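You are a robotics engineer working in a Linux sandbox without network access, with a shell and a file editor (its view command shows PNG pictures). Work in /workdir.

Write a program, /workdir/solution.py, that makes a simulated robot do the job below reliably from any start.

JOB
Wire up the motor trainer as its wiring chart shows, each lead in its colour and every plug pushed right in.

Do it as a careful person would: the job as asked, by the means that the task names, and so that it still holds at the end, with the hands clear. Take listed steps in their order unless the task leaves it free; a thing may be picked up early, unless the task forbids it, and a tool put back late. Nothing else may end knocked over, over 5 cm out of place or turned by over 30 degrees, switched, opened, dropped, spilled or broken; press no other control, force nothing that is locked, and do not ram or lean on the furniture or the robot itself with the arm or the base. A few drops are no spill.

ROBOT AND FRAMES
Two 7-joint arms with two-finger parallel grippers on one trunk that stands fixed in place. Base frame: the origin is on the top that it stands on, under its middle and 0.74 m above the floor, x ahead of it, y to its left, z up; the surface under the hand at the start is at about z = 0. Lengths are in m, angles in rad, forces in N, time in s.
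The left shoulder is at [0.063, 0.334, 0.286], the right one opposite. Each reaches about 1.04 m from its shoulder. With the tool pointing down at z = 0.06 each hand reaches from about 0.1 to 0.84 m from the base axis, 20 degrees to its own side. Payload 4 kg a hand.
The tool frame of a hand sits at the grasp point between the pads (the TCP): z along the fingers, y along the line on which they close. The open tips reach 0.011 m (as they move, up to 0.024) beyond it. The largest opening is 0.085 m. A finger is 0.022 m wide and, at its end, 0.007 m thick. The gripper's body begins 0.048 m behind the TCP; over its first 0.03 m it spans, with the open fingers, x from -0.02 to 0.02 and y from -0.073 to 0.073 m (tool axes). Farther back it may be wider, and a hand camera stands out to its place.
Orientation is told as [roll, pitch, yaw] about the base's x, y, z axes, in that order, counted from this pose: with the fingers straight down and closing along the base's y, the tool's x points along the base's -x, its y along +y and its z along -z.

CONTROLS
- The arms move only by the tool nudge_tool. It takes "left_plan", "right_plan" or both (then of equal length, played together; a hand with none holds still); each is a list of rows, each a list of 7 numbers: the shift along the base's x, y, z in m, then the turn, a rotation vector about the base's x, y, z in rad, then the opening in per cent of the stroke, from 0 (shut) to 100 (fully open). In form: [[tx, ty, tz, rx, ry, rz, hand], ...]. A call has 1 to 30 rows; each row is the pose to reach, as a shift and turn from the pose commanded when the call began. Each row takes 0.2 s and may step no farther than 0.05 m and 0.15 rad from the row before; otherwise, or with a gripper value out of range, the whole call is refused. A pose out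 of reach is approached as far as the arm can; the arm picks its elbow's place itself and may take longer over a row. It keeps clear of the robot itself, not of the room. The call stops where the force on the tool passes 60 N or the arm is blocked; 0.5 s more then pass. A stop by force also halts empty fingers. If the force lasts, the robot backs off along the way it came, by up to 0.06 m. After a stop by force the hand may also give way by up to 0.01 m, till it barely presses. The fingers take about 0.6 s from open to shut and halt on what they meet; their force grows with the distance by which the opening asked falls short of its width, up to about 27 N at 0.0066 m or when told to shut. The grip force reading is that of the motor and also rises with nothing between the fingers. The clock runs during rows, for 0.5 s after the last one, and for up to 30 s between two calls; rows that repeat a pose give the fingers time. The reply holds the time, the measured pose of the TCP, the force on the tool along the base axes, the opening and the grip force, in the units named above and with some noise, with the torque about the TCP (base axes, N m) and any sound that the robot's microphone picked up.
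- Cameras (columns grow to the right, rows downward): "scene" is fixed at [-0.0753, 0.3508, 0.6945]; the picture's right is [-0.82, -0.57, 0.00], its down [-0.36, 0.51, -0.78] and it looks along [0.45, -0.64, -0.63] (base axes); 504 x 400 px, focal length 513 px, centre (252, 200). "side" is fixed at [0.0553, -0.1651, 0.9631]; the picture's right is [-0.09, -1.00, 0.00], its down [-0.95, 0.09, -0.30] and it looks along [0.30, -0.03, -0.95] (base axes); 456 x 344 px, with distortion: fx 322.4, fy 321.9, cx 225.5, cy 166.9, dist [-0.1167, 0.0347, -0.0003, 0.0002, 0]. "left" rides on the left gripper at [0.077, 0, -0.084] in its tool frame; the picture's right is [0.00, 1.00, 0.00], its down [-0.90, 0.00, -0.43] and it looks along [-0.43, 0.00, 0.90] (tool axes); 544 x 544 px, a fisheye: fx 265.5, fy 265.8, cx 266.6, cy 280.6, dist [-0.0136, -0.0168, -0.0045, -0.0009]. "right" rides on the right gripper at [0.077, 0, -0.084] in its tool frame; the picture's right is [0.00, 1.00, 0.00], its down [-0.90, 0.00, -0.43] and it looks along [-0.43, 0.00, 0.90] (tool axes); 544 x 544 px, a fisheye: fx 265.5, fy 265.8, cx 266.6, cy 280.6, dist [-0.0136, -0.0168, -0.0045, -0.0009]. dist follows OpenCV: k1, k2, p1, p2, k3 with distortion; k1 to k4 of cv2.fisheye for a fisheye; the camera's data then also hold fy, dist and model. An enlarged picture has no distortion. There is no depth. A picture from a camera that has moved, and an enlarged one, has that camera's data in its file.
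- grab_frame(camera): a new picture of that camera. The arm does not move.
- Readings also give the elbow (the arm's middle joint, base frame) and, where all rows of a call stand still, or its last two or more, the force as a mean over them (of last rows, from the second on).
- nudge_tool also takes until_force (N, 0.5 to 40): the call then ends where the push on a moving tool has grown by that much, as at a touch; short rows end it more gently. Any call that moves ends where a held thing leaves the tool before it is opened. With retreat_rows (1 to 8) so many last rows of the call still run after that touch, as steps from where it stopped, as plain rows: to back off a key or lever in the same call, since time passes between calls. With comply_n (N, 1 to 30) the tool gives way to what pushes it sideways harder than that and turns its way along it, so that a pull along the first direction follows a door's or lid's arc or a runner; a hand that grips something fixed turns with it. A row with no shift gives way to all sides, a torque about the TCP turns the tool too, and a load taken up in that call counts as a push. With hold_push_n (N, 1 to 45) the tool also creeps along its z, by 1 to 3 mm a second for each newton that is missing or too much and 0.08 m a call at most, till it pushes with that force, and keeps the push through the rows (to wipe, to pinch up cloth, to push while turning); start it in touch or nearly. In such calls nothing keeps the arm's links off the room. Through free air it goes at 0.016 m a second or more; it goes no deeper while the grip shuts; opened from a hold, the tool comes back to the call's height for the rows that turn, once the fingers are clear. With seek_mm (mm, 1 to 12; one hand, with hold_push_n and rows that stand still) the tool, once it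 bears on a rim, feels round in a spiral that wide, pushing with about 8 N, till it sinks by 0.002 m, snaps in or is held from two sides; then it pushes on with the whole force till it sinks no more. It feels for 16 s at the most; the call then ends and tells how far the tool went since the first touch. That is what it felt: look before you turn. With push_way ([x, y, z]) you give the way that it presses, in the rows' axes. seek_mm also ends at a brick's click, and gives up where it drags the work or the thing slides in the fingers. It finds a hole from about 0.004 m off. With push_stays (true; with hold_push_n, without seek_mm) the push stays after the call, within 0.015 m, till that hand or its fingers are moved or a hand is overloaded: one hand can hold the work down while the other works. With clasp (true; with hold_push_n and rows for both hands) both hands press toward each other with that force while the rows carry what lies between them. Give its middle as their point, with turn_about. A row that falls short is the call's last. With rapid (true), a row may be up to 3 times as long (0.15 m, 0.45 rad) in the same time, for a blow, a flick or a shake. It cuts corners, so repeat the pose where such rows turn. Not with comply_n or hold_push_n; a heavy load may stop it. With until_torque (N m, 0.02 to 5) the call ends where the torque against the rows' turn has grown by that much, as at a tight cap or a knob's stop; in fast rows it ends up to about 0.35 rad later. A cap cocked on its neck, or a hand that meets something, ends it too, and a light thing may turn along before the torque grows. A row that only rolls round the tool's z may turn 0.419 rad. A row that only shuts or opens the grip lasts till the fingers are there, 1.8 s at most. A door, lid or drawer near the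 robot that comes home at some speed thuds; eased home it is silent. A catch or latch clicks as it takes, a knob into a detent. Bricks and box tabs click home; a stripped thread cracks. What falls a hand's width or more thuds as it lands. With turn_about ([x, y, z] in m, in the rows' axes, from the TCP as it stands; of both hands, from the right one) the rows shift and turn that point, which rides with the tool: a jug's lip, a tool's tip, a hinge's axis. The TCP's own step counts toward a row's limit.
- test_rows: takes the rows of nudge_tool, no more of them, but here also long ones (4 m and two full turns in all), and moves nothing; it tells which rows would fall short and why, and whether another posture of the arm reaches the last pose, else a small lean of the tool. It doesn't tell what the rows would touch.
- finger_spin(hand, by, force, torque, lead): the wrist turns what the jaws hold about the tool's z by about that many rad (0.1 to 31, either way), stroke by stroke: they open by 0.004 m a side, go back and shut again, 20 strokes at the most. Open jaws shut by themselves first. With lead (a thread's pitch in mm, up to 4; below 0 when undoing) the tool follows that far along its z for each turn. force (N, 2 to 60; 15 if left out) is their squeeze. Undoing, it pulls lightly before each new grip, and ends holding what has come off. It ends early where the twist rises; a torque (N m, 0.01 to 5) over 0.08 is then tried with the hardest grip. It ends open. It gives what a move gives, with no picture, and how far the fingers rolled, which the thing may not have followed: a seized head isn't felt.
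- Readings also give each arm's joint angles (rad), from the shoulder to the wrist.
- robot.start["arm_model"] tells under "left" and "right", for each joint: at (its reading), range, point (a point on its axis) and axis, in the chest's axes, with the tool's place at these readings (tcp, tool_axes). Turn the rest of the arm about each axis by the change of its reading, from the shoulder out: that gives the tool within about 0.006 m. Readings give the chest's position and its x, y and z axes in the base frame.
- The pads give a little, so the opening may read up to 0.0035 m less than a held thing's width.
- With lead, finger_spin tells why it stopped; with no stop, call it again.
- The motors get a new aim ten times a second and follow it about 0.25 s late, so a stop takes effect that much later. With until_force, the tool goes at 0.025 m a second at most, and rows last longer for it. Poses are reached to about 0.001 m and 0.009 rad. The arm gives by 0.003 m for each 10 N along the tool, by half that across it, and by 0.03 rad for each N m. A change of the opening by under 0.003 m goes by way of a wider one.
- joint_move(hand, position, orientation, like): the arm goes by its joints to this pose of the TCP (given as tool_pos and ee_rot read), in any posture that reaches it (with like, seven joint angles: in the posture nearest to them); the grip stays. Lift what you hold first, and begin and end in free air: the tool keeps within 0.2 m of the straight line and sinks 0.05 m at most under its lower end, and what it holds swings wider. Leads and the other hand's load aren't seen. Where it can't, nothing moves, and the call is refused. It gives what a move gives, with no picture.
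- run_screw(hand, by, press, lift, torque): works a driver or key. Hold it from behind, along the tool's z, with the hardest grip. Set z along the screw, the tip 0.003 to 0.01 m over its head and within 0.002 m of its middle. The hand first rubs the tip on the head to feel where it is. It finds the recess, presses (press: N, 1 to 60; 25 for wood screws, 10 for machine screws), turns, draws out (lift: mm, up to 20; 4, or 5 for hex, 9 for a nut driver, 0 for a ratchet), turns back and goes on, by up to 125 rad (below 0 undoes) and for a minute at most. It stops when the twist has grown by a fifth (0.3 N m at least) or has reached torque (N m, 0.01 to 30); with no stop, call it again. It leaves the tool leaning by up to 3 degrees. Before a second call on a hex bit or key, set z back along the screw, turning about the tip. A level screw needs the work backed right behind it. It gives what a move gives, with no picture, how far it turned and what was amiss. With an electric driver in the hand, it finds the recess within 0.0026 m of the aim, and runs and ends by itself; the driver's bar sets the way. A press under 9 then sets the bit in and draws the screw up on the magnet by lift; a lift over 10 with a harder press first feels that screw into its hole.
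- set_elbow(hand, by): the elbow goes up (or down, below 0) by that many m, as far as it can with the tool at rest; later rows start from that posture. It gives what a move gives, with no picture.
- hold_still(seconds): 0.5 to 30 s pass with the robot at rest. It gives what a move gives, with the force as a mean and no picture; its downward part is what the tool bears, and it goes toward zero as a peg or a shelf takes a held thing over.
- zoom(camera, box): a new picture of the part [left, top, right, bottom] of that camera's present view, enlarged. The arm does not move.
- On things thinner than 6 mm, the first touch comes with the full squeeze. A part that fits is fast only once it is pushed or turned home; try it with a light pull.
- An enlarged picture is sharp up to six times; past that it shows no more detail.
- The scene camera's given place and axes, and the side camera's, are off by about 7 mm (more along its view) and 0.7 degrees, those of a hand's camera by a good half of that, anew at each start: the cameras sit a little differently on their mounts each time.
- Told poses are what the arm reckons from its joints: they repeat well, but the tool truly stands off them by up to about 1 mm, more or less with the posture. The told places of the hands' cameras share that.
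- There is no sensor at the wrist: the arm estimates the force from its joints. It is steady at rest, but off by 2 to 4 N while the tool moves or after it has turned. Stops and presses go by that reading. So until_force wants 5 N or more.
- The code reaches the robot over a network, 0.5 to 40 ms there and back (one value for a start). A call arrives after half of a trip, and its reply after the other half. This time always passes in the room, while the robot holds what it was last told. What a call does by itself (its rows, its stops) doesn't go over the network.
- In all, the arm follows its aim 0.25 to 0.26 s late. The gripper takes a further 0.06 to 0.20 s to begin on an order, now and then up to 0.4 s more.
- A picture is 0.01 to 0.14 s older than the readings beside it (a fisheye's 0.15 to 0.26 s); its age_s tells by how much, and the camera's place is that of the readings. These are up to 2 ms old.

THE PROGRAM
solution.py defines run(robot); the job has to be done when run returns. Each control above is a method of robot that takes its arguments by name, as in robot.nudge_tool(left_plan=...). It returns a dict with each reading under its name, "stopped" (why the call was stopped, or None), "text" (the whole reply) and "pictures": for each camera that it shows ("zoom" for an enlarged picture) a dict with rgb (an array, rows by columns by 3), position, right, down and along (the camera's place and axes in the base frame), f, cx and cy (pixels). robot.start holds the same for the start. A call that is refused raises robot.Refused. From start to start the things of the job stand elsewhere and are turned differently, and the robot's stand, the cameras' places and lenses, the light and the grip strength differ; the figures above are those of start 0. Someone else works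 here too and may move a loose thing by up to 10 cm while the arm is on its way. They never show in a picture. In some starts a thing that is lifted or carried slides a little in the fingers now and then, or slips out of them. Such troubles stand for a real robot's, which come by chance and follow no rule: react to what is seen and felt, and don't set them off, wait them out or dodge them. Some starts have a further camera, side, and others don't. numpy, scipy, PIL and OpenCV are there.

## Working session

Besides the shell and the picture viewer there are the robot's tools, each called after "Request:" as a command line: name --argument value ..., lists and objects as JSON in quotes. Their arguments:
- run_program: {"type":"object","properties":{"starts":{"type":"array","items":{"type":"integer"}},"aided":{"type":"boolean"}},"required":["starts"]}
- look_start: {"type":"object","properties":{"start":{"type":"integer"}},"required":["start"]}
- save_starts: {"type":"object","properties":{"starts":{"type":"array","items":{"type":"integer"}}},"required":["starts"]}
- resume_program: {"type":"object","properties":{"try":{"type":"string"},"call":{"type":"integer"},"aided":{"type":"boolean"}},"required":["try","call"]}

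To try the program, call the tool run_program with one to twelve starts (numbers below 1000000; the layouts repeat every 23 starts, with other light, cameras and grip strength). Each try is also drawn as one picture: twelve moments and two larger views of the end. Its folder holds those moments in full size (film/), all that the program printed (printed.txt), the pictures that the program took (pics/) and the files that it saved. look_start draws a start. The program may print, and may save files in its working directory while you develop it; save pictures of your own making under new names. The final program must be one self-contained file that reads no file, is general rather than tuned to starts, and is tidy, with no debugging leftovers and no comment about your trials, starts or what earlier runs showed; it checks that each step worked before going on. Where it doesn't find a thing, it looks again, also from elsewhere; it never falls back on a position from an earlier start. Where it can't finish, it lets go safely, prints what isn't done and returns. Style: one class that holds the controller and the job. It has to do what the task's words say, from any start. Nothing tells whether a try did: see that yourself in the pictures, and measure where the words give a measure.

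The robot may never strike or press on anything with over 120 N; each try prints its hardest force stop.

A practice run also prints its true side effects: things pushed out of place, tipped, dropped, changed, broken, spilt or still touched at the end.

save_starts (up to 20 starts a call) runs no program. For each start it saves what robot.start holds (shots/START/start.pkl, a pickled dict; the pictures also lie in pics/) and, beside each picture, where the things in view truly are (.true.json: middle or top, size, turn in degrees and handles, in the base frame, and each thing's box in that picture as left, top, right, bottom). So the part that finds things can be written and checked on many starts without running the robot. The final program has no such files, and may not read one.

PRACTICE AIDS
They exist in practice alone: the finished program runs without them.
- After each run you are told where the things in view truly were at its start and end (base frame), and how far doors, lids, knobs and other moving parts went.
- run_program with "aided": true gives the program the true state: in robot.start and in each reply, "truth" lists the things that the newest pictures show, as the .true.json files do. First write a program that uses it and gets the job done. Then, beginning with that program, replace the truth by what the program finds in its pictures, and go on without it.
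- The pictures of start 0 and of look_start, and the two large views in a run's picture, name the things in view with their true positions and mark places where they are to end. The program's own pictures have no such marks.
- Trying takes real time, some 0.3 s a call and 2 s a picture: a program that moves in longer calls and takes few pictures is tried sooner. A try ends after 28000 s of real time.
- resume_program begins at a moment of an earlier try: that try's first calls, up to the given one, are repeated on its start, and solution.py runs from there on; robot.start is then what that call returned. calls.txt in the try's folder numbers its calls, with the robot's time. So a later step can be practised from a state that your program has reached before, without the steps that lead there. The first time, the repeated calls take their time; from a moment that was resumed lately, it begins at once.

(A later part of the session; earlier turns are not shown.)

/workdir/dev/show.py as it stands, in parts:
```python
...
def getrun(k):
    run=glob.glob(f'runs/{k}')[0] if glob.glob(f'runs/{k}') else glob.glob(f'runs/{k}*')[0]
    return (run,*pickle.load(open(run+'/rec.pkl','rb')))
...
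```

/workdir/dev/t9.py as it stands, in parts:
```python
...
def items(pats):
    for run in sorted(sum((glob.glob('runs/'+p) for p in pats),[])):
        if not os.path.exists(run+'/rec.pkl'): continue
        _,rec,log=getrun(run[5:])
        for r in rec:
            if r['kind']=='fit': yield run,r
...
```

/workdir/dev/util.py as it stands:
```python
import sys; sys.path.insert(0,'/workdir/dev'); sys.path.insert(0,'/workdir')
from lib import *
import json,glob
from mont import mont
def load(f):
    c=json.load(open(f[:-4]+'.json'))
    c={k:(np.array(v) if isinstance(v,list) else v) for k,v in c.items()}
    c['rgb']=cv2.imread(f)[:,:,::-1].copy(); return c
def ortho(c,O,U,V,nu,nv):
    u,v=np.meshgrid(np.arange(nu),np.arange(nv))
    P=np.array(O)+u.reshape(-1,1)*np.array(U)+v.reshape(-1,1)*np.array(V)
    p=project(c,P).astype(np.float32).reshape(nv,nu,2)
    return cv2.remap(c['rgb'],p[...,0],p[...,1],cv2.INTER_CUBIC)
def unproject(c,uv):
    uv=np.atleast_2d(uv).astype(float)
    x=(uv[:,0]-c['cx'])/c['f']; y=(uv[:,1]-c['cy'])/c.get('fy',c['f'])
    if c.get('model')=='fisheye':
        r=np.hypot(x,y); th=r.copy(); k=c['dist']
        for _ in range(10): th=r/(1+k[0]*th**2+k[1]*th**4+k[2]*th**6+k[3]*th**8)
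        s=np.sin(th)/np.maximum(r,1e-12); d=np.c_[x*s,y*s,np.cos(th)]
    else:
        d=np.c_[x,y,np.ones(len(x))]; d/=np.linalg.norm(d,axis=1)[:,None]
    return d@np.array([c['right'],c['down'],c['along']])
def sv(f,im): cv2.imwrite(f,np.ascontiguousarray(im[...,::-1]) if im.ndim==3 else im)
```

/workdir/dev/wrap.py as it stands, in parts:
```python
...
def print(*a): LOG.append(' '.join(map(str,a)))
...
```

```bash
cd /workdir; sed -n 860,1300p dev/main.py; cat dev/wrap.py; cat dev/mk.sh
```

```text
        return plane_grid(plug.centre + PLUG_HALF * UP, level[:, 0], level[:, 1], spread, spread)

    def clutter_round(self, view, plug, neighbours):
        """A map of the cables and plugs round a plug, seen from above; its rows run along the plug."""
        grid = self.map_grid(plug)
        pixels = project(view, grid)
        along, across = np.mgrid[-MAP_REACH:MAP_REACH + 1, -MAP_REACH:MAP_REACH + 1]
        own = sample(self.plug_mask(view, plug.centre, plug.frame, 0.0015), pixels) > 0
        own |= (along < -25) & (np.abs(across) < 1 - 0.15 * along)
        clutter = np.any([(sample(colour_map(view["tone"], colour), pixels) > 0.6) & ~(own & (colour == plug.colour))
                          for colour in COLOURS], axis=0)
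        x, y, _ = np.moveaxis(self.in_trainer(grid), -1, 0)
        for name in self.seated:
            clutter |= (np.abs(y - SOCKETS[name]) < 0.0015) & (x > -0.07) & (self.wiring[name] == plug.colour)
        clutter = cv2.morphologyEx((clutter & (x < 0)).astype(np.uint8), cv2.MORPH_OPEN, np.ones((2, 2)))
        rigid = cv2.morphologyEx(clutter, cv2.MORPH_OPEN, disc(9))
        for other in neighbours:
            rigid |= sample(self.plug_mask(view, other.centre, other.frame, 0, ["body", "pin"]), pixels)
        return np.maximum(clutter, 4 * rigid).astype(np.float32)

    # ---------------------------------------------------------------- planning

    def grasp_pose(self, plug, place, lean, flipped, least_height=0.002):
        """The tool's pose with the fingertips beside a plug, at a place along it and as low as its underside."""
        tool = heading_frame(yaw_of(plug.frame), lean) @ heading_frame(np.pi * flipped) @ DOWN
        point = plug.centre + plug.frame[:, 0] * place
        tips = max(point[2] - PLUG_HALF - 0.001, self.at(0, 0, least_height + FINGER_HALF_WIDTH * abs(np.sin(lean)))[2])
        return point + tool[:, 2] * ((tips - point[2]) / tool[2, 2] - FINGER_REACH), tool

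    @staticmethod
    def backed_off(pose, rise, shift=0.0):
        """A pose drawn back along the fingers until it is so much higher, and shifted."""
        return pose[0] + pose[1][:, 2] * rise / pose[1][2, 2] + shift, pose[1]

    @staticmethod
    def holding(grip, centre, frame):
        """The tool's pose that puts a held plug (its centre and axes in the tool's frame) at a pose."""
        tool = frame @ grip[1].T
        return centre - tool @ grip[0], tool

    def carry_path(self, grip, pose, name):
        """From the bench, over the other leads, to just before a socket."""
        x, y, _ = self.in_trainer(pose[0] + pose[1] @ grip[0])
        start = np.array([min(x, -0.055), y, CARRY_HEIGHT])
        end = np.array([-PLUG_TIP - STAND_OFF, SOCKETS[name], CARRY_HEIGHT])
        yaw = yaw_of(self.facing().T @ pose[1] @ grip[1])
        path = [(pose[0] + 0.008 * UP, pose[1])]
        path += [self.holding(grip, self.at(*(start + (end - start) * k)), self.facing(yaw * (1 - k)))
                 for k in np.linspace(0, 1, 4)]
        return path + [self.holding(grip, self.at(*end[:2], SOCKET_HEIGHT), self.facing())]

    def aside_path(self, grip, pose, name, share):
        """Along the bench, away from the trainer, and some share of the way round toward facing the socket."""
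        start = self.in_trainer(pose[0] + pose[1] @ grip[0])
        end = np.array([np.clip(start[0] - 0.02, -0.13, -0.09),
                        start[1] + share * np.clip(SOCKETS[name] - start[1], -0.04, 0.04), PLUG_HALF])
        yaw = yaw_of(self.facing().T @ pose[1] @ grip[1])
        stages = (((end[0], start[1], start[2] + 0.004), 0), (end + 0.004 * UP, 0.5), (end + 0.004 * UP, 1), (end, 1))
        spins = [(point, heading_frame(-yaw * share * k) @ pose[1]) for point, k in stages]
        return [(self.at(*point) - tool @ grip[0], tool) for point, tool in spins]

    def best_way(self, plug, name, hands, clutter=None, limit=np.inf):
        """The easiest way to take a plug to a socket, or else to set it aside where it is easier to take."""
        tried = [(hand, place) for centre, hand, place in self.failures if np.linalg.norm(centre - plug.centre) < 0.015]
        crowding = area_round(clutter, -12, 12, 18)[:, MAP_REACH] if clutter is not None else np.zeros(2 * MAP_REACH)
        options = []
        for hand in hands:
            for place in FIRM_PLACES + END_PLACES:
                cost = (0.7 * (hand != self.hand) + 60 * abs(place - FIRM_PLACES[0])
                        + 0.004 * crowding[MAP_REACH + round(place * 1000)]
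                        + 0.2 * sum(h == hand for h, _ in tried) ** 2 + 0.4 * sum(abs(p - place) < 0.005 for _, p in tried) ** 2)
                for lean in (0.0, -0.15, -0.3, 0.15):
                    if place in FIRM_PLACES:
                        options.append(Way(cost + 3 * abs(lean), hand, place, lean, False, None, None))
                    options += [Way(cost + 3 * abs(lean) + 5 + 0.3 * flipped - share, hand, place, lean, flipped, share, None)
                                for flipped in (False, True) for share in (1.0, 0.5, 0.0)]
        best, efforts = None, {}
        for way in sorted(options, key=lambda option: option.cost):
            if way.cost >= limit:
                break
            grasp = self.grasp_pose(plug, way.place, way.lean, way.flipped)
            path = [self.backed_off(grasp, SAFE_HEIGHT - grasp[0][2]), grasp]
            kind = way.hand, way.lean, way.flipped, way.aside
            if efforts.get(kind) == np.inf or not self.is_clear(path[::-1], READY_OPENING):
                continue
            grip = grasp[1].T @ (plug.centre - grasp[0]), grasp[1].T @ plug.frame
            if way.aside is None:
                path += self.carry_path(grip, grasp, name)
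                path.append(self.holding(grip, self.socket(name) - self.facing()[:, 0] * PLUG_FRONT, self.facing()))
            else:
                path += self.aside_path(grip, grasp, name, way.aside)
            if not self.is_clear(path[3:], 2 * PLUG_HALF):
                continue
            if kind not in efforts:
                efforts[kind] = self.best_posture(way.hand, path)[0]
            if way.cost + efforts[kind] < limit:
                limit = way.cost + efforts[kind]
                best = way._replace(cost=limit, path=path)
        return best

    def hindrance(self, plug, name):
        """What speaks against taking this plug to this socket next."""
        y, target = self.in_trainer(plug.centre)[1], SOCKETS[name]
        names = self.open_sockets(plug.colour)
        cost = 0.3 * len(names) + 6 * max(0.9 - plug.score, 0) + 2 * abs(y - target)
        for other in self.loose:
            if other is plug:
                continue
            other_x, other_y, _ = self.in_trainer(other.centre)
            cost += 1.5 * np.exp(-((other_y - target) / 0.025) ** 2) * np.clip((other_x + 0.15) / 0.1, 0.2, 1)
            cost += ((other_y - y) * (target - other_y) > 0) * (1.0 if other.colour == plug.colour else 0.3)
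            if other.colour == plug.colour:
                on_left = (plug.centre - other.centre) @ (plug.frame[:, 1] + other.frame[:, 1]) > 0
                cost += 4 * (on_left != (target == max(SOCKETS[n] for n in names)))
                cost += 10 * max(abs(y - other_y) - abs(target - other_y), 0)
        return cost

    def choose_move(self):
        """The plug, the socket and the hand for the next step."""
        moves = [(self.hindrance(plug, name), plug, name) for plug in self.loose for name in self.open_sockets(plug.colour)]
        best, limit = None, np.inf
        for cost, plug, name in sorted(moves, key=lambda move: move[0]):
            way = self.best_way(plug, name, self.ready, limit=limit - cost)
            if way:
                best, limit = (plug, name, way), cost + way.cost
        if not best:
            raise Setback("neither arm reaches a loose plug")
        return best

    def choose_landing(self, plug, way, clutter):
        """Where the fingers come down on free bench, as shifts from the grasp: along the plug, and to its side.

        From there they push stray cables aside, so that none is caught between them.
        """
        level, row = heading_frame(yaw_of(plug.frame)), MAP_REACH + round(way.place * 1000)
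        under_open = 0.6 * area_round(clutter, -13, 13, 13) + 0.4 * area_round(clutter, -13, 13, 19)
        under_shut, across_plug = area_round(clutter, -13, 13, 11), clutter[:, MAP_REACH - 10:MAP_REACH + 11].sum(1)
        options = []
        for along in range(-44, 45, 2):
            cost = 0.5 * abs(along) + 5 * (along != 0) + across_plug[row + along + 13:row + 13].sum()   # shoved against its tail
            options.append((cost + under_open[row + along, MAP_REACH], along, 0))
            options += [(cost + 15 + abs(side) + 0.3 * under_open[row + along, MAP_REACH]
                         + under_shut[row + along, MAP_REACH + side], along, side)
                        for side in (-34, -28, -22, -16, -10, -5, 5, 10, 16, 22, 28, 34)]
        grasp = way.path[1]
        for _, along, side in sorted(options):
            slide, sweep = level[:, 0] * along / 1000, level[:, 1] * side / 1000
            descent = [self.backed_off(grasp, rise, slide + sweep) for rise in (0.07, 0.014)]
            if (self.is_clear([grasp, self.backed_off(grasp, 0, slide), self.backed_off(grasp, 0.014, slide)], READY_OPENING)
                    and self.is_clear(descent + [self.backed_off(grasp, 0.014, slide)], 0 if side else READY_OPENING)):
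                return slide, sweep

    def choose_exit(self, plug, way, clutter):
        """The shift along the bench that brings a grasped plug out from under cables and seated plugs."""
        x, y, _ = np.moveaxis(self.in_trainer(self.map_grid(plug)), -1, 0)
        fixed = (x > 0.003) & (np.abs(y) < 0.23)
        for name in self.seated:
            fixed |= (np.abs(y - SOCKETS[name]) < PLUG_HALF) & (x > PLUG_END - PLUG_FRONT - 0.004)
        above = area_round(clutter + 10 * fixed.astype(np.float32), round(way.place * 1000) - 8, 31, 9)
        level, grasp = heading_frame(yaw_of(plug.frame)), way.path[1]
        options = [(above[MAP_REACH + along, MAP_REACH + side] + 0.8 * np.hypot(along, side), along, side)
                   for along in range(-52, 13, 4) for side in range(-32, 33, 4)]
        for _, along, side in sorted(options):
            shift = level @ (along, side, 0) / 1000
            if self.is_clear([grasp, self.backed_off(grasp, 0, shift)], 2 * PLUG_HALF):
                return shift
        return np.zeros(3)

    # ---------------------------------------------------------------- handling

    def feel_to(self, pose, force=6):
        """Move the fingers gently, on past what gives way; they may stop just short, on a cable."""
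        left = np.inf
        for _ in range(3):
            arrived = self.move(pose, speed=0.025, until_force=force)
            before, left = left, np.linalg.norm(self.pose(self.hand)[0] - pose[0])
            if arrived or left < 0.0035:
                return
            if before - left < 0.003:
                break
        raise Setback("the fingers met something beside the plug")

    def pick(self, plug, way, clutter):
        """Take hold of a lying plug.  Gives its centre and axes in the tool's frame."""
        slide, sweep = self.choose_landing(plug, way, clutter)
        crowded = area_round(clutter, -13, 13, 18)[:, MAP_REACH]
        rows = MAP_REACH + np.round(1000 * (way.place + np.array([0, slide @ plug.frame[:, 0]]))).astype(int)
        by_body = way.place > PLUG_END
        over_cables = by_body and crowded[rows].max() > 8
        grasp = self.grasp_pose(plug, way.place, way.lean, way.flipped, 0.0042 if over_cables else 0.002)
        self.go_to(*way.path)
        self.must_move(self.backed_off(grasp, 0.07, slide + sweep), self.backed_off(grasp, 0.045, slide + sweep),
                       opening=0.001 if sweep.any() else READY_OPENING, settle=2)
        if sweep.any():
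            self.feel_to(self.backed_off(grasp, 0.0125, slide + sweep))
            self.feel_to(self.backed_off(grasp, 0.0125, slide), 7)
            self.move(opening=READY_OPENING, settle=1)
        self.feel_to(self.backed_off(grasp, 0, slide))
        if slide.any():
            self.feel_to(grasp, 7)
        self.move(opening=0.0, settle=1)
        if not (0.0105 if by_body else 0.0015) < self.reading[self.hand + "_grip_width"] < 0.0138:
            self.move(opening=READY_OPENING, settle=1)
            raise Setback(f"the fingers don't hold the {plug.colour} plug alone")
        position, tool = self.pose(self.hand)
        along, across = tool.T @ plug.frame[:, 0] * (1, 0, 1), np.array([0, -1.0 if way.flipped else 1.0, 0])
        along /= np.linalg.norm(along)
        return tool.T @ (plug.centre - position) * (1, 0, 1), np.c_[along, across, np.cross(along, across)]

    def measure_grip(self, view, colour, grip, height_known):
        """The held plug's pose in the tool's frame, as a picture shows it.

        One picture hardly tells a shift along the plug from one in height, so the better known of the two is trusted.
        """
        position, tool = self.pose(self.hand)
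        spread = (0.005, 0.0015, 0.0015, 0.08, 0.015) if height_known else (0.0015, 0.0015, 0.003, 0.08, 0.015)
        plug = self.best_fit([view], Plug(colour, position + tool @ grip[0], tool @ grip[1], 0), spread)
        if plug.score < 0.45:
            raise Setback(f"the {colour} plug isn't seen as it should lie between the fingers")
        return tool.T @ (plug.centre - position), tool.T @ plug.frame

    def line_up(self, name, grip, height_known):
        """Measure the held plug and its socket until the pin stands square before the hole."""
        square = self.facing()
        hole = self.socket(name)
        for _ in range(3):
            if not self.is_clear([self.holding(grip, hole - square[:, 0] * PLUG_FRONT, square)], 2 * PLUG_HALF):
                raise Setback("the plug is held so that the hand would touch the trainer")
            self.must_move(self.holding(grip, hole - square[:, 0] * (PLUG_TIP + STAND_OFF), square), speed=0.05, settle=2)
            view = self.look_closely(hole + box_corners((-0.075, -0.014, -0.004), (0.004, 0.014, 0.016)) @ square.T)
            before, grip = grip, self.measure_grip(view, self.wiring[name], grip, height_known)
            seen, share = self.find_disc(view, self.socket(name), 0.004)
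            if share > 0.35:
                hole = seen
            if np.linalg.norm(turn_between(before[1], grip[1])) < 0.06 and np.linalg.norm(before[0] - grip[0]) < 0.004:
                break
        return hole, grip

    def depth(self, grip, hole):
        """How far the held plug's pin is in."""
        position, tool = self.pose(self.hand)
        return (position + tool @ (grip[0] + grip[1][:, 0] * PLUG_TIP) - hole) @ self.facing()[:, 0]

    def insert(self, name, grip, height_known):
        """Push the held plug in until it snaps; if it meets the rim, feel for the hole."""
        square, full = self.facing(), PLUG_TIP - PLUG_FRONT
        way = square[:, 0]
        for again in (False, True):
            hole, grip = self.line_up(name, grip, height_known or again)
            self.must_move(self.holding(grip, hole - way * (PLUG_TIP + 0.004), square), speed=0.05, settle=1)
            self.heard = ""
            self.move(self.shifted(way * (0.004 + full + 0.007)), speed=0.015, until_force=16)
            if "snap" not in self.heard:
                if self.depth(grip, hole) < 0.004:
                    self.move(settle=2, hold_push_n=18, seek_mm=4, push_way=way.tolist())
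                else:
                    self.move(self.shifted(way * 0.016), speed=0.015, until_force=24)
            if "snap" in self.heard:
                return
            self.move(self.shifted(-way * (max(self.depth(grip, hole), 0) + STAND_OFF)), speed=0.02)
        self.in_doubt = True
        raise Setback(f"the {self.wiring[name]} plug didn't go into {name}")

    def release(self):
        """Ease off the push, open a little and go up."""
        way = self.facing()[:, 0]
        slack = (self.pose(self.hand)[0] - self.aim[self.hand][0]) @ way + 0.001
        if slack < 0:
            self.move(self.shifted(way * slack), speed=0.05)
        self.open_and_rise()

    def open_and_rise(self):
        if self.opening[self.hand] < 2 * PLUG_HALF:
            self.move(opening=READY_OPENING, settle=1)
        pose = self.aim[self.hand]
        if pose[0][2] < SAFE_HEIGHT:
            self.move(self.backed_off(pose, SAFE_HEIGHT - pose[0][2]))

    def let_go(self):
        """Lay down whatever the fingers hold, clear of the trainer, and go up."""
        hand = self.hand
        if self.opening[hand] == 0 and self.reading[hand + "_grip_width"] > 0.002:
            x, _, z = self.in_trainer(self.pose(hand)[0])
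            if z > 0.04:
                self.move(self.shifted(self.facing()[:, 0] * min(-0.1 - x, 0)), speed=0.06)
                self.move(self.shifted(UP * (FINGER_REACH + 0.005 - z)), speed=0.025, until_force=6)
        self.open_and_rise()

    # ----------------------------------------------------------------- the job

    def connect_next(self):
        """Put one more plug into its socket, or set it aside where it can be taken better."""
        self.survey()
        plug, name, way = self.choose_move()
        try:
            self.use(way.hand)
            plug, clutter = self.examine(plug)
            way = self.best_way(plug, name, [self.hand], clutter) or way._replace(path=None)
            if not way.path:
                raise Setback(f"the {self.hand} hand can't take the {plug.colour} plug")
            grip = self.pick(plug, way, clutter)
            if way.aside is not None:
                *path, down = self.aside_path(grip, self.aim[self.hand], name, way.aside)
                self.must_move(*path, speed=0.04)
                self.move(down, speed=0.025, until_force=6)
                self.open_and_rise()
                raise Setback(f"the {plug.colour} plug had to be set aside first")
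            out = self.shifted(self.choose_exit(plug, way, clutter) + 0.002 * UP)
            self.must_move(out, *self.carry_path(grip, out, name), speed=0.07)
            self.insert(name, grip, self.in_trainer(plug.centre)[2] < PLUG_HALF + 0.001)
        except Setback:
            self.failures.append((plug.centre, way.hand, way.place))
            raise
        self.seated.add(name)
        self.release()
        print(f"the {plug.colour} plug snapped into {name}")

    def press_home(self, name, plug):
        """Take hold of a plug that stands out of its socket and push it in."""
        way = self.facing()[:, 0]
        grasp = self.grasp_pose(plug._replace(frame=self.facing()), FIRM_PLACES[2], 0.0, False)
        end = grasp[0] + way * ((self.socket(name) - plug.centre) @ way - PLUG_FRONT + 0.008), grasp[1]
        self.go_to(self.backed_off(grasp, SAFE_HEIGHT - grasp[0][2]), grasp, end)
        self.must_move(self.backed_off(grasp, 0.025), opening=READY_OPENING, settle=1)
        self.feel_to(grasp)
        self.move(opening=0.0, settle=1)
        self.move(end, speed=0.015, until_force=20)
        self.release()

    def look_at_socket(self, name):
        """The plug of the right colour in a socket and how far it stands out, as seen from where the camera is."""
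        square = self.facing()
        home = Plug(self.wiring[name], self.socket(name) - square[:, 0] * PLUG_FRONT, square, 0)
        view = self.look_closely(home.centre + box_corners((-0.04, -0.015, 0), (0.02, 0.015, 0)) @ square.T)
        plug = self.best_fit([view], home, (0.005, 0.0007, 0.0007, 0.03, 0.04))
        stray = (plug.centre - home.centre) @ square
        return (plug, -stray[0]) if plug.score > 0.4 and abs(stray[1]) < 0.002 and -0.014 < stray[0] < 0.003 else (None, None)

    def inspect(self):
        """See which plugs are in their sockets, and press home those that stand out."""
        standing_out = {}
        for side in (1, -1):
            names = [name for name in self.wiring if side * SOCKETS[name] > 0]
            middle = np.mean([SOCKETS[name] for name in names])
            for x, y in ((-0.04, middle), (-0.05, middle - side * 0.08), (-0.09, middle + side * 0.05)):
                if not names or not self.go_to_view(self.at(x, y, 0.25)):
                    continue
                for name in list(names):
                    expected = name in self.seated
                    self.seated.discard(name)
                    plug, out = self.look_at_socket(name)
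                    if plug or expected:
                        self.seated.add(name)
                    if plug or not expected:
                        names.remove(name)
                    if plug and out > 0.0015:
                        standing_out[name] = plug
            self.seated -= set(names)
        self.in_doubt = False
        for name, plug in standing_out.items():
            print(f"the {plug.colour} plug stands out of {name}")
            if self.presses.count(name) < 2:
                self.presses.append(name)
                self.in_doubt = True
                self.press_home(name, plug)

    def attempt(self, step, *arguments):
        """Do a step; after a setback, let go safely."""
        try:
            step(*arguments)
        except Setback as setback:
            print(f"setback: {setback}")
            self.let_go()

    def prepare(self):
        """Find the wall and the trainer, read the chart, and calibrate both hands on the sockets."""
        self.find_wall()
        for shift in (0.0, 0.04, -0.04, 0.08):
            if not self.ready:
                self.attempt(self.find_trainer, shift)
            if self.trainer and not self.wiring:
                self.attempt(self.read_chart, shift)
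            for hand in HANDS:
                if self.trainer and hand not in self.ready:
                    self.attempt(self.calibrate, hand, shift)
        if self.ready:
            self.attempt(self.use, self.ready[0])

    def next_step(self):
        if self.hand not in self.ready:
            self.use(self.ready[0])
        if self.in_doubt:
            self.inspect()
        else:
            self.connect_next()
            self.in_doubt |= len(self.seated) == len(self.wiring)

    def run(self):
        self.prepare()
        for _ in range(MOST_STEPS):
            if not self.ready or not self.wiring or (len(self.seated) == len(self.wiring) and not self.in_doubt):
                break
            self.attempt(self.next_step)
        self.attempt(self.park)
        missing = [f"{colour} plug in {name}" for name, colour in self.wiring.items() if name not in self.seated]
        if not self.wiring:
            print("not done: all the wiring, since the chart wasn't read")
        elif missing or self.in_doubt:
            print("not done: " + ", ".join(missing or ["the last check of the plugs"]))
        else:
            print("all eight plugs are in")


def run(robot):
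    TrainerWiring(robot).run()


# ======================= development wrapper (not part of the final program)
import pickle, time, traceback, builtins
LOG=[]
def print(*a): LOG.append(' '.join(map(str,a)))
class Spy:
    def __init__(s, robot):
        s.r=robot; s.start=robot.start; s.Refused=robot.Refused; s.n=0; s.truth=robot.start.get('truth'); s.log=[]
    def __getattr__(s,name):
        def call(**kw):
            try: r=getattr(s.r,name)(**kw)
            except s.Refused as e:
                print('   REFUSED',name,e); raise
            s.n+=1
            if r.get('truth'): s.truth=r['truth']
            if 't' in r:
                h=kw.get('hand') or ('left' if 'left_plan' in kw else 'right')
                ex=[l[:150] for l in r['text'].split('\n') if not l.startswith(('t:','left_','right_','chest','head pan','left joints','right joints'))]
                op={k:v for k,v in kw.items() if k in('until_force','seek_mm')}
                print(f'   #{s.n} {name[:5]} {h[0]} t={r["t"]}',r[h+'_tool_pos'],r[h+'_ee_rot'],'F',r[h+'_wrist_force'],'w',r[h+'_grip_width'],op or '',('q',r[h+'_joint angles'],np.round(kw['like'],2).tolist()) if name=='joint_move' else '',ex or '')
            else: print(f'   #{s.n} {name}')
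            s.log.append((s.n,name,kw,{k:v for k,v in r.items() if k!='pictures'}))
            return r
        return call
def f3(v,k=1000,d=1): return np.round(np.array(v)*k,d).tolist()
class Dbg(TrainerWiring):
    rec=[]
    def keep(s,kind,**kw):
        def slim(v):
            if isinstance(v,dict) and 'rgb' in v: return {**{k:x for k,x in v.items() if k not in('tone','hidden')},'rgb':cv2.imencode('.png',v['rgb'].astype(np.uint8))[1],'hidden':cv2.imencode('.png',v['hidden'])[1],'base':np.log(v['rgb'][0,0]+6)-v['tone'][0,0]}
            if isinstance(v,(list,tuple)): return [slim(x) for x in v]
            return v
        s.rec.append(dict(kind=kind,n=s.robot.n,hand=s.hand,reading={k:v for k,v in s.reading.items() if k!='pictures'},trainer=dict(s.trainer),seated=set(s.seated),truth=s.robot.truth,wall=s.wall,bench=dict(s.bench),mount_error=dict(s.mount_error),**{k:slim(v) for k,v in kw.items()}))
    def near(s,colour,centre,frame):
        T=[t for t in s.robot.truth or [] if t['name']==colour+' plug']
        if not T: return ''
        c=centre+frame[:,0]*0.002; t=min(T,key=lambda t:np.linalg.norm(t['centre']-c))
        return f"err {f3(frame.T@(c-t['centre']))} yaw {np.degrees(yaw_of(frame)):.1f}/{t['yaw']+90} pitch {-np.degrees(np.arcsin(frame[2,0])):.1f}/{90-t['tilt']} z {t['foot_top_z']}"
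    def find_dots(s,view):
        d=super().find_dots(view); s.keep('dots',view={**view,'tone':np.log(view['rgb']+6)}); print('  dots',len(d),s.match_terminals(d)); return d
    def find_wall(s):
        super().find_wall(); print('wall',round(s.wall,3))
    def calibrate(s,hand,shift):
        print('coarse',f3(s.trainer[hand][0]),yaw_of(s.trainer[hand][1]))
        super().calibrate(hand,shift); print('CAL',s.hand,f3(s.trainer[s.hand][0]),round(yaw_of(s.trainer[s.hand][1]),4),f3(s.mount_error[s.hand]))
    def find_plugs(s,views,*a,**k):
        r=super().find_plugs(views,*a,**k); s.keep('find',views=views,args=a,out=r)
        if len(views)>1:
            for p in r: print('  found',p.colour,round(p.score,2),f3(s.in_trainer(p.centre)[:2],d=0),s.near(*p[:3]))
        return r
    def examine(s,plug):
        s.fits=[]
        try: p,c=super().examine(plug)
        finally:
            for n in (1,2):
                F=[f for f in s.fits if len(f[0])==n and f[2].colour==plug.colour and np.linalg.norm(f[2].centre-plug.centre)<0.03]
                if F:
                    v,a,r=max(F,key=lambda f:f[2].score); s.keep('fit',views=v,args=a,out=r); print(f'  fit{n} {r.colour} score {r.score:.2f}',f3(s.in_trainer(r.centre)),s.near(*r[:3]))
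        s.keep('clutter',plug=p,clutter=c); return p,c
    fits=[]
    def fit_plug(s,views,*a,**k):
        r=super().fit_plug(views,*a,**k); s.fits=s.fits[-80:]+[(list(views),a,r)]; return r
    def measure_grip(s,view,colour,grip,*k):
        s.fits=[]
        try: return super().measure_grip(view,colour,grip,*k)
        finally:
            v,a,r=max(s.fits,key=lambda f:f[2].score); s.keep('fit',views=v,args=a,out=r,held=True); print(f'  held {r.colour} score {r.score:.2f}',s.near(*r[:3]))
    def look_at_socket(s,name):
        s.fits=[]; o=super().look_at_socket(name)
        v,a,r=max(s.fits,key=lambda f:f[2].score); s.keep('fit',views=v,args=a,out=r,socket=name); print(f'  socket {name} score {r.score:.2f}',f3(s.in_trainer(r.centre)-[-PLUG_FRONT,SOCKETS[name],SOCKET_HEIGHT]),s.near(*r[:3])); return o
    def choose_move(s):
        t=time.process_time(); p,n,w=super().choose_move(); print('MOVE',p.colour,f3(s.in_trainer(p.centre)[:2],d=0),'yaw %.0f'%np.degrees(yaw_of(p.frame)),'->',n,'hind %.2f'%s.hindrance(p,n),'cost %.2f'%w.cost,w[1:-1],'%.1fs'%(time.process_time()-t)); return p,n,w
    def choose_landing(s,plug,way,c):
        a,b=super().choose_landing(plug,way,c); print('  WAY %.2f'%way.cost,way[1:-1],'landing',f3(plug.frame.T@(a+b),d=0)[:2]); return a,b
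    def choose_exit(s,plug,way,c):
        a=super().choose_exit(plug,way,c); print('  exit',f3(plug.frame.T@a,d=0)[:2]); return a
    def line_up(s,name,grip,*k):
        h,g=super().line_up(name,grip,*k); print('  lineup hole',f3(h-s.socket(name)),'grip',f3(grip[0]),'->',f3(g[0]),'turn',f3(turn_between(grip[1],g[1]),57.3)); return h,g
    def insert(s,name,grip,*k):
        super().insert(name,grip,*k); print('  depth',f3(s.depth(grip,s.socket(name))))
def run(robot):
    spy=Spy(robot); d=Dbg(spy)
    try: d.run()
    finally:
        pickle.dump((d.rec,spy.log),open('rec.pkl','wb')); open('log.txt','w').write('\n'.join(LOG)+'\n')
        builtins.print('\n'.join(l[:110] for l in LOG if l.startswith(('setback','not done','all eight')) or 'stands out' in l)[-900:], '| seeks',sum('seek_mm' in l for l in LOG),'pops',sum('pop' in l for l in LOG),'refused',sum('REFUSED' in l for l in LOG))
#!/bin/bash
cd /workdir; cat dev/main.py dev/wrap.py > solution.py; python3 -m py_compile solution.py
```

```bash
cd /workdir; ls runs | tail -20; d=$(ls -d runs/016_start1003); grep -n -B4 -A4 'depth' $d/log.txt | cut -c1-220 | head -70
```

```text
014_start6
015_start117
015_start17
015_start18
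015_start19
015_start20
015_start21
015_start22
016_start1003
016_start14142
016_start161803
016_start2718
016_start27182
016_start299792
016_start5150
016_start60221
016_start602214
016_start731945
016_start8086
016_start918273
81-  held blue score 0.87 err [1.1, 1.2, -0.4] yaw 0.2/0.0 pitch -1.9/-2 z [0.029, 0.043]
82-  lineup hole [-0.0, 0.5, 0.5] grip [-4.0, -0.0, 20.0] -> [-4.0, 1.1, 20.3] turn [-0.0, -1.8, -0.0]
83-   #60 nudge l t=122.9 [0.3588, -0.1951, 0.0575] [0.0, 0.037, 0.002] F [-1.6, 0.7, 0.0] w 0.0122   
84-   #61 nudge l t=125.2 [0.3777, -0.1951, 0.0565] [0.005, 0.048, 0.002] F [-8.9, 0.7, 2.1] w 0.0122 {'until_force': 16}  ['heard: snap']
85:  depth 14.6
86-   #62 nudge l t=125.9 [0.3775, -0.195, 0.0564] [0.002, 0.042, 0.002] F [-2.7, -0.9, 0.2] w 0.0122   
87-   #63 nudge l t=127.0 [0.3788, -0.195, 0.0571] [0.002, 0.033, 0.001] F [2.2, 0.6, -0.2] w 0.0201   
88-   #64 nudge l t=128.1 [0.3818, -0.1946, 0.1397] [0.0, 0.033, 0.001] F [-1.3, -1.6, 2.2] w 0.0201   
89-the blue plug snapped into M1
--
120-  held blue score 0.80 err [0.6, 1.8, -1.0] yaw 1.4/0.0 pitch 1.1/0 z [0.029, 0.044]
121-  lineup hole [-0.0, 0.7, 0.5] grip [-3.9, -0.0, 19.5] -> [-4.3, 1.8, 19.5] turn [0.0, 1.2, -1.3]
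122-   #83 nudge l t=152.8 [0.3573, -0.1401, 0.0562] [-0.002, -0.018, -0.016] F [-0.4, 0.5, -0.9] w 0.0129   
123-   #84 nudge l t=155.1 [0.3762, -0.1397, 0.0553] [0.004, -0.009, -0.019] F [-5.8, 0.9, 0.0] w 0.0129 {'until_force': 16}  ['heard: snap']
124:  depth 14.3
125-   #85 nudge l t=155.8 [0.3761, -0.1397, 0.0551] [0.003, -0.016, -0.016] F [-0.8, 1.5, -1.7] w 0.0129   
126-   #86 nudge l t=156.9 [0.3772, -0.1402, 0.056] [0.004, -0.021, -0.023] F [2.8, -0.8, -1.0] w 0.0205   
127-   #87 nudge l t=158.1 [0.3756, -0.1401, 0.1401] [0.004, -0.021, -0.023] F [1.5, 0.6, -0.2] w 0.0205   
128-the blue plug snapped into B
--
158-  held red score 0.85 err [0.2, 1.2, -0.1] yaw 0.3/0.0 pitch 0.1/0 z [0.03, 0.042]
159-  lineup hole [-0.0, 0.5, 0.6] grip [-3.8, -0.0, 20.0] -> [-3.4, 1.1, 20.0] turn [-0.0, 0.1, -0.2]
160-   #106 nudge l t=181.5 [0.3586, 0.0603, 0.0567] [0.0, -0.003, -0.007] F [1.2, 0.4, -1.9] w 0.0122   
161-   #107 nudge l t=183.8 [0.377, 0.0602, 0.0561] [0.003, 0.009, -0.009] F [-13.9, -0.1, 6.1] w 0.0122 {'until_force': 16}  ['heard: snap']
162:  depth 14.8
163-   #108 nudge l t=184.6 [0.3768, 0.0602, 0.0559] [0.0, 0.0, -0.005] F [-3.5, -1.8, 1.9] w 0.0122   
164-   #109 nudge l t=185.7 [0.3776, 0.0602, 0.057] [0.0, -0.002, -0.005] F [-0.4, 0.2, 1.8] w 0.0201   
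165-   #110 nudge l t=186.8 [0.3775, 0.0602, 0.1402] [0.0, -0.002, -0.005] F [1.6, -1.0, 0.9] w 0.0201   
166-the red plug snapped into 12V
--
195-  held red score 0.88 err [0.6, 1.5, -0.1] yaw -0.2/0.0 pitch 0.3/1 z [0.03, 0.043]
196-  lineup hole [-0.0, 0.8, 0.6] grip [-4.2, 0.0, 19.6] -> [-5.8, 1.5, 19.5] turn [-0.0, 0.2, 0.0]
197-   #129 nudge l t=212.8 [0.3564, -0.03, 0.0566] [-0.002, 0.002, 0.004] F [-1.9, 0.7, 0.2] w 0.0122   
198-   #130 nudge l t=215.1 [0.375, -0.03, 0.0556] [0.003, 0.008, -0.002] F [-10.7, -1.1, 1.7] w 0.0122 {'until_force': 16}  ['heard: snap']
199:  depth 13.1
200-   #131 nudge l t=215.8 [0.3749, -0.0299, 0.0554] [0.0, 0.002, 0.002] F [-3.3, -2.1, -0.1] w 0.0122   
201-   #132 nudge l t=216.9 [0.3761, -0.0299, 0.0564] [0.0, 0.002, 0.002] F [0.3, 0.1, 0.4] w 0.0201   
202-   #133 nudge l t=218.0 [0.3754, -0.0297, 0.1401] [-0.002, 0.002, 0.002] F [-0.8, -0.9, 0.4] w 0.0201   
203-the red plug snapped into V+
--
231-  held black score 0.78 err [0.9, 1.1, -0.4] yaw 0.6/0.0 pitch -0.0/0 z [0.03, 0.042]
232-  lineup hole [-0.0, 0.6, 0.6] grip [-4.1, -0.0, 19.7] -> [-4.6, 1.2, 20.1] turn [-0.0, -0.1, -0.3]
233-   #152 nudge l t=243.2 [0.3573, -0.0644, 0.056] [0.003, 0.002, -0.004] F [-0.6, -1.1, -0.3] w 0.0122   
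234-   #153 nudge l t=245.6 [0.3764, -0.0651, 0.0563] [0.007, 0.012, -0.005] F [-12.1, 3.4, 2.8] w 0.0122 {'until_force': 16}  ['heard: snap']
235:  depth 14.3
236-   #154 nudge l t=246.3 [0.3763, -0.065, 0.0561] [0.003, 0.005, -0.003] F [-4.1, 1.3, -3.7] w 0.0122   
237-   #155 nudge l t=247.4 [0.3774, -0.0649, 0.0568] [0.003, 0.005, -0.003] F [-2.6, 1.2, -1.7] w 0.0201   
238-   #156 nudge l t=248.7 [0.377, -0.065, 0.1401] [0.0, 0.001, -0.003] F [-0.7, 0.2, 1.4] w 0.0201   
239-the black plug snapped into GND
--
266-  held black score 0.74 err [1.8, 1.1, -1.4] yaw 0.7/0.0 pitch -0.9/0 z [0.031, 0.044]
267-  lineup hole [-0.0, 1.0, 0.5] grip [-4.1, -0.0, 19.8] -> [-4.4, 1.5, 19.5] turn [-0.0, -0.8, -0.6]
268-   #175 nudge l t=277.6 [0.3572, 0.025, 0.056] [0.0, 0.018, -0.007] F [2.1, 1.1, 2.0] w 0.0122   
269-   #176 nudge l t=280.0 [0.3772, 0.0253, 0.0553] [0.003, 0.028, -0.01] F [-9.5, -2.0, 0.4] w 0.0122 {'until_force': 16}  ['heard: snap']
270:  depth 14.9
271-   #177 nudge l t=280.7 [0.377, 0.0252, 0.0551] [0.0, 0.022, -0.007] F [-2.7, -1.1, -1.9] w 0.0122   
272-   #178 nudge l t=282.2 [0.3783, 0.025, 0.0562] [0.0, 0.012, -0.005] F [-0.5, 1.0, -0.2] w 0.0201   
273-   #179 nudge l t=283.3 [0.3793, 0.0252, 0.1407] [-0.002, 0.011, -0.005] F [-0.9, -0.9, 0.0] w 0.0201   
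274-the black plug snapped into 0V
--
300-  held yellow score 0.88 err [0.6, 1.5, -0.5] yaw 0.2/0.0 pitch -0.4/0 z [0.031, 0.043]
301-  lineup hole [-0.0, 0.9, 0.2] grip [-3.7, -0.0, 20.4] -> [-3.6, 1.2, 20.6] turn [-0.0, -0.3, -0.2]
302-   #198 nudge l t=310.1 [0.3584, -0.1046, 0.0569] [-0.002, 0.002, -0.002] F [1.7, -0.7, 1.1] w 0.0122   
303-   #199 nudge l t=312.4 [0.3771, -0.105, 0.0567] [0.002, 0.012, -0.004] F [-9.9, 3.5, 3.2] w 0.0122 {'until_force': 16}  ['heard: snap']
304:  depth 14.6
305-   #200 nudge l t=313.1 [0.3769, -0.105, 0.0565] [-0.002, 0.005, -0.002] F [-4.1, -0.6, 0.3] w 0.0122   
306-   #201 nudge l t=314.2 [0.3783, -0.1043, 0.0568] [-0.002, 0.003, -0.002] F [-0.7, 1.0, -0.5] w 0.0201   
307-   #202 nudge l t=315.3 [0.3782, -0.1045, 0.1404] [-0.002, 0.005, -0.002] F [-0.2, 0.2, 0.1] w 0.0201   
308-the yellow plug snapped into A
--
```

```bash
cd /workdir; cat dev/show.py; cat dev/t13.py; cat dev/t18.py; ls dev
```

```text
"""show.py RUN n1 n2 ... : montage of recorded views (by call number) with fits drawn"""
from util import *
import main as M
def fat(v):
    v=dict(v); v['rgb']=cv2.imdecode(v['rgb'],1).astype(np.float32); v['hidden']=cv2.imdecode(v['hidden'],0); v['tone']=np.log(v['rgb']+6)-v['base']; return v
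def draw(v,fits=(),gain=None):
    g=gain or 160/np.percentile(v['rgb'],70)
    im=np.clip(v['rgb']*g,0,255).astype(np.uint8).copy(); im[v['hidden']>0,1]//=2
    for c,f in fits:
        p,n,m=M.plug_outline({**v},c,f)
        for u in M.project(v,c+p@f.T): cv2.circle(im,tuple(np.round(u*16).astype(int)),12,(0,255,0),-1,shift=4)
    return im[...,::-1]
def getrun(k):
    run=glob.glob(f'runs/{k}')[0] if glob.glob(f'runs/{k}') else glob.glob(f'runs/{k}*')[0]
    return (run,*pickle.load(open(run+'/rec.pkl','rb')))
def ctl(run,r=None):
    st=int(run.split('start')[1]); S=pickle.load(open(f'shots/{st if os.path.exists(f"shots/{st}") else st%23}/start.pkl','rb'))
    class R: start=S; Refused=Exception
    w=M.TrainerWiring(R); w.wiring={'12V':'red','V+':'red','0V':'black','GND':'black','B':'blue','M1':'blue','A':'yellow','M2':'yellow'}
    if r: 
        w.hand=r['hand']; w.reading=r['reading']; w.trainer=r['trainer']; w.seated=r['seated']; w.wall=r['wall']; w.bench=r['bench']; w.mount_error=r['mount_error']; w.opening=dict.fromkeys(M.HANDS,0.02)
    return w
import os
if __name__=='__main__':
    run,rec,log=getrun(sys.argv[1])
    ims=[];lab=[]
    for n in map(int,sys.argv[2:]):
        for r in [r for r in rec if r['n']==n]:
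            if r['kind']=='fit': ims.append(draw(fat(r['views'][-1]),[r['out'][1:3]])); lab.append(f"{n} fit{len(r['views'])}")
            if r['kind']=='find' and len(r['views'])>1:
                for v in r['views']: ims.append(draw(fat(v),[p[1:3] for p in r['out']])); lab.append(f"{n} find")
            if r['kind']=='clutter': ims.append(cv2.resize((r['clutter']*60+(r['clutter']>0)*15).astype(np.uint8)[...,None].repeat(3,2),(544,544),interpolation=0)); lab.append(f'{n} clutter')
    mont(ims,'v/a.png',3 if len(ims)>4 else 2,1,lab)
"""t13.py RUN:n ... : top view and clutter map of the examine that ended at call n"""
from show import *
ims=[];lab=[]
for k,n in [a.split(':') for a in sys.argv[1:]]:
    run,rec,log=getrun(k); R=[r for r in rec if r['n']==int(n)]
    c=[r for r in R if r['kind']=='clutter'][0]; f=[r for r in R if r['kind']=='fit'][0]
    w=ctl(run,c); v=fat(f['views'][0]); p=M.Plug(*c['plug'])
    im=M.sample(draw(v).copy(),M.project(v,w.map_grid(p)))[::-1,::-1]
    cl=c['clutter'][::-1,::-1]
    a=cv2.resize(im,(543,543),interpolation=cv2.INTER_CUBIC); b=cv2.resize((cl*50+(cl>0)*55).astype(np.uint8)[...,None].repeat(3,2),(543,543),interpolation=0)
    for x in (a,b):
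        for s in (-1,1): cv2.rectangle(x,(271+s*30,271+12-33),(271+s*51,271+12+33),(0,255,0))
    ims+=[a,b]; lab+=[k+':'+n,'']
mont(ims,'v/a.png',4 if len(ims)>4 else 2,1,lab)
"""t18.py GLOB [all]: top views of the picks with a shifted landing (or failed ones)"""
from show import *
import re
ims=[];lab=[]
for run in sorted(glob.glob('runs/'+sys.argv[1])):
    L=open(run+'/log.txt').read().split('\n'); n=0; items=[]
    for i,l in enumerate(L):
        m=re.match(r'   #(\d+)',l)
        if m: n=int(m.group(1))
        if l.startswith('  WAY'):
            nxt=[x for x in L[i+1:] if x.startswith(('setback','the '))][0]; fail=nxt.startswith('setback') and 'aside' not in nxt
            if fail or (len(sys.argv)>2 and not re.search(r'landing \[-?0.0, -?0.0\]',l)): items.append((n,l[l.index('('):],nxt,fail))
    if not items: continue
    run,rec,log=getrun(run[5:])
    for n,l,nxt,fail in items:
        print(run[5:],n,l,nxt[:50] if fail else '')
        R=[r for r in rec if r['n']==n]; c=[r for r in R if r['kind']=='clutter'][0]; f=[r for r in R if r['kind']=='fit'][0]
        w=ctl(run,c); v=fat(f['views'][0]); p=M.Plug(*c['plug'])
        im=cv2.resize(M.sample(draw(v).copy(),M.project(v,w.map_grid(p)))[::-1,::-1][30:-30,30:-30],(242,242),interpolation=cv2.INTER_CUBIC)
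        ims.append(im); lab.append(run[14:]+l[l.index('landing')+7:].replace('.0','')+(' FAIL' if fail else ''))
mont(ims,'v/a.png',6,1,lab)
ba0.py
col.py
col2.py
geo.py
kin.py
lay.py
lib.py
main.py
main_016.py
main_v1.py
mk.sh
show.py
t1.py
t10.py
t11.py
t12.py
t13.py
t14.py
t15.py
t16.py
t17.py
t18.py
t2.py
t3.py
t4.py
t5.py
t6.py
t7.py
t8.py
t9.py
util.py
wrap.py
```

```bash
cd /workdir; cat > dev/t19.py <<'E'
from show import *
run,rec,log=getrun('016_start1003')
for n,name,kw,r in log:
    if n in (60,61,62):
        print(n,name,{k:(np.round(v,4).tolist() if 'plan' in k else v) for k,v in kw.items()}); print(r['stopped']); print(r['text'][:1500]); print()
E
PYTHONPATH=dev python3 dev/t19.py
```

```text
Traceback (most recent call last):
  File "/workdir/dev/t19.py", line 1, in <module>
    from show import *
  File "/workdir/dev/show.py", line 2, in <module>
    from util import *
  File "/workdir/dev/util.py", line 2, in <module>
    from lib import *
  File "/workdir/dev/lib.py", line 1, in <module>
    import numpy as np, cv2, pickle, time
ModuleNotFoundError: No module named 'cv2'
```

```bash
cd /workdir; cat > dev/t19.py <<'E'
from show import *
rows=[]
for run in sorted(glob.glob('runs/01[456]_*')):
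    _,log=pickle.load(open(run+'/rec.pkl','rb'))
    for i,(n,name,kw,r) in enumerate(log):
        if kw.get('until_force')==16:
            h='left' if 'left_plan' in kw else 'right'
            prev=[x[3] for x in log[:i] if h+'_tool_pos' in x[3]][-1]
            adv=r[h+'_tool_pos'][0]-prev[h+'_tool_pos'][0]
            rows.append((h=='left',0.025-adv,-(r[h+'_wrist_force'][0]),-(r[h+'_wrist_force'][0]-prev[h+'_wrist_force'][0]),r['stopped'] is not None,'snap' in r['text'], r[h+'_tool_pos'][0]))
R=np.array(rows,float)
for left in (0,1):
    A=R[(R[:,0]==left)&(R[:,4]==0)]
    print(left,len(A),'lag mm',np.percentile(A[:,1]*1000,[0,10,50,90,100]).round(1),'F',np.percentile(A[:,2],[0,10,50,90,100]).round(1),'N/mm',np.percentile(A[:,2]/A[:,1]/1000,[0,10,50,90,100]).round(2))
print(R[R[:,4]==1]); print(R[R[:,5]==0])
E
python3 dev/t19.py
```

```text
0 12 lag mm [4.7 5.1 5.7 7.2 7.4] F [ 8.   8.2 10.4 11.9 12.3] N/mm [1.56 1.61 1.71 2.03 2.16]
1 194 lag mm [4.7 5.5 6.1 6.7 7.7] F [ 5.   7.9  9.8 11.5 14.4] N/mm [0.82 1.26 1.59 1.9  2.42]
[[1.     0.0068 3.9    4.5    1.     1.     0.3769]
 [1.     0.0188 0.6    1.9    1.     0.     0.3645]]
[[1.     0.0188 0.6    1.9    1.     0.     0.3645]]
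```

```bash
cd /workdir; cat > dev/t20.py <<'E'
import re,glob,numpy as np,sys
for run in sorted(glob.glob('runs/'+sys.argv[1])):
    L=[l for l in open(run+'/log.txt') if l.startswith('  socket')]
    o=[]
    for l in L[-8:]:
        m=re.match(r'  socket (\S+) score (\S+) \[(\S+), (\S+), (\S+)\](?: err \[(\S+),)?',l)
        x=float(m.group(3)); e=float(m.group(6) or 'nan')
        o.append(f"{x:5.1f}{'*' if x-e<-0.6 else ' '}({m.group(2)[2:]})")
    print(f'{run[5:]:18}',' '.join(o))
E
python3 dev/t20.py '01[456]_*'; grep -h 'CAL' runs/016_*/log.txt | cut -c1-50
```

```text
014_start1           0.5 (95)   0.7 (98)   0.8 (81)   0.7 (93)   0.6 (71)   0.6 (94)   0.6 (90)   0.7 (90)
014_start14          0.8 (90)   1.0 (98)   1.0 (85)   1.0 (93)   1.2 (78)   1.1 (94)   1.1 (88)   1.1 (78)
014_start15          0.6 (93)   0.7 (97)   0.8 (65)   0.8 (93)   0.2 (74)   0.2 (93)   0.1 (87)   0.2 (96)
014_start3           0.6 (80)   0.6 (97)   0.7 (80)   0.6 (94)   0.0 (91)  -0.0 (94)  -0.1 (89)  -0.2 (98)
014_start4           0.5*(96)   0.7*(97)   0.6*(96)   0.7*(93)   1.0*(95)   0.9*(94)   0.7*(87)   0.9 (96)
014_start5           1.0 (95)   1.3 (97)   1.2 (72)   1.4 (63)   0.8*(98)   0.9*(68)   0.8 (90)   1.0*(73)
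014_start6           1.4 (74)   1.2 (97)   1.3 (65)   1.1 (93)   0.9 (77)   0.8 (95)   0.8 (86)   0.7 (97)
015_start117         0.6 (79)   0.8 (64)   0.8 (97)   0.7 (94)   0.5 (91)   0.7 (80)   0.6 (95)   0.4 (85)
015_start17          0.2*(96)   0.3*(94)   0.3*(96)   0.4*(97)   1.0*(75)   0.6*(71)   0.6*(94)   0.6*(97)
015_start18          0.7 (89)  -0.0 (80)   0.7 (97)   0.6 (96)   0.2 (87)   0.2 (84)   0.2 (94)   0.3 (88)
015_start19          0.9 (69)   1.0 (97)   0.9 (95)   0.9 (94)   0.6 (87)   0.5 (92)   0.6 (76)   0.5 (92)
015_start20          1.3 (92)   1.5 (97)   1.4 (65)   1.4 (96)   0.4 (87)   0.5 (92)   0.5*(97)   0.3*(91)
015_start21          0.8 (93)   1.0 (97)   0.9 (97)   0.9 (96)   0.4 (89)   0.4 (78)   0.4 (96)   0.4 (93)
015_start22          0.5 (91)   0.6 (72)   0.6 (90)   0.5 (94)   0.6 (90)   0.6 (98)   0.7 (93)   0.5*(97)
016_start1003        0.5 (92)   0.7 (97)   0.7 (98)   0.8 (93)   0.7 (89)   0.7 (78)   0.7 (96)   0.6 (97)
016_start14142       0.5 (94)   0.7 (92)   0.7 (95)   0.7 (93)   0.5 (90)   0.5 (82)  -0.8 (91)   0.6 (90)
016_start161803      0.7 (94)   0.8 (63)   0.9 (84)   0.9 (94)   0.1 (90)   0.1 (77)   0.1 (94)   0.2 (91)
016_start2718        0.4*(93)   0.7*(97)   0.6*(97)   0.6*(92)   1.1*(86)   1.1*(94)   1.3 (89)   0.0*(85)
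016_start27182       0.7 (76)   0.9 (97)   0.8 (97)   0.8 (96)   0.4 (88)   0.5 (93)   0.5 (69)   0.4 (85)
016_start299792      0.1*(97)   0.2*(66)   0.3*(99)   0.1*(96)   0.6*(93)   0.8*(99)   0.7*(97)   0.6*(98)
016_start5150        0.9 (92)   1.1 (98)   1.0 (94)   1.0 (97)   0.2 (89)   0.4 (82)   0.4 (93)   0.4 (90)
016_start60221       0.3 (88)   0.3 (93)   0.4 (97)   0.3 (95)   0.2 (89)   0.2 (93)   0.2 (93)  -0.0 (96)
016_start602214      0.9 (73)   0.7 (83)   0.8 (98)   0.6 (93)   0.6 (89)   0.9 (93)   0.8 (95)   0.7 (97)
016_start731945      0.8 (73)   0.8 (97)   0.8 (97)   0.6*(95)   0.2*(85)   0.2*(66)   0.1*(96)   0.1*(97)
016_start8086        1.2 (77)   1.2 (83)   1.3 (97)   1.1 (94)   0.5 (85)   0.6 (82)  -0.5*(88)   0.5 (76)
016_start918273      0.5 (94)   0.6 (78)   0.6 (69)   0.5 (96)   0.1 (89)   0.1 (83)   0.1 (95)  -0.0 (92)
CAL left [395.0, -94.3, 0.1] 0.0009 [2.6, 0.1, 4.3
CAL right [395.0, -95.7, -0.0] 0.0008 [-3.8, 3.7, 
CAL left [394.3, -144.6, 0.0] -0.0035 [-0.2, -1.8,
CAL right [395.8, -145.4, 0.0] -0.0026 [-1.8, 2.1,
CAL left [394.4, -144.7, 0.1] 0.0011 [-3.2, -1.0, 
CAL right [395.3, -145.3, 0.0] -0.0003 [0.7, -0.8,
CAL left [395.8, -95.7, 0.0] -0.0029 [3.1, -3.4, -
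CAL right [394.5, -93.7, 0.0] -0.0031 [0.4, 4.5, -
CAL left [444.7, -145.3, 0.1] -0.0016 [5.3, 0.2, 4
CAL right [446.1, -144.8, 0.1] -0.0013 [1.4, 0.0, 
CAL left [394.2, -193.9, -0.0] -0.0011 [-2.0, 0.8,
CAL right [396.1, -195.3, -0.0] -0.0005 [-1.1, 5.1
CAL left [395.1, -145.3, -0.0] 0.0026 [1.5, 5.6, -
CAL right [395.2, -144.7, -0.0] 0.0024 [-0.7, 4.7,
CAL left [445.1, -144.1, -0.0] 0.0001 [1.2, 1.4, -
CAL right [444.5, -145.4, -0.0] 0.0002 [-2.1, 2.7,
CAL left [395.8, -94.9, 0.0] -0.0009 [4.2, 1.7, -2
CAL right [394.1, -95.0, 0.0] -0.0011 [-4.7, -3.2,
CAL left [395.8, -94.9, 0.1] 0.0024 [1.0, 0.2, 8.5
CAL right [394.1, -95.3, -0.1] 0.0019 [3.0, -4.2, 
CAL left [394.6, -95.3, -0.0] 0.0035 [0.2, 4.8, -7
CAL right [395.3, -94.2, -0.0] 0.0037 [4.9, -4.3, 
CAL left [394.2, -145.4, 0.1] 0.0019 [2.7, 1.5, 11
CAL right [394.7, -144.6, 0.0] 0.0022 [0.4, -0.4, 
```

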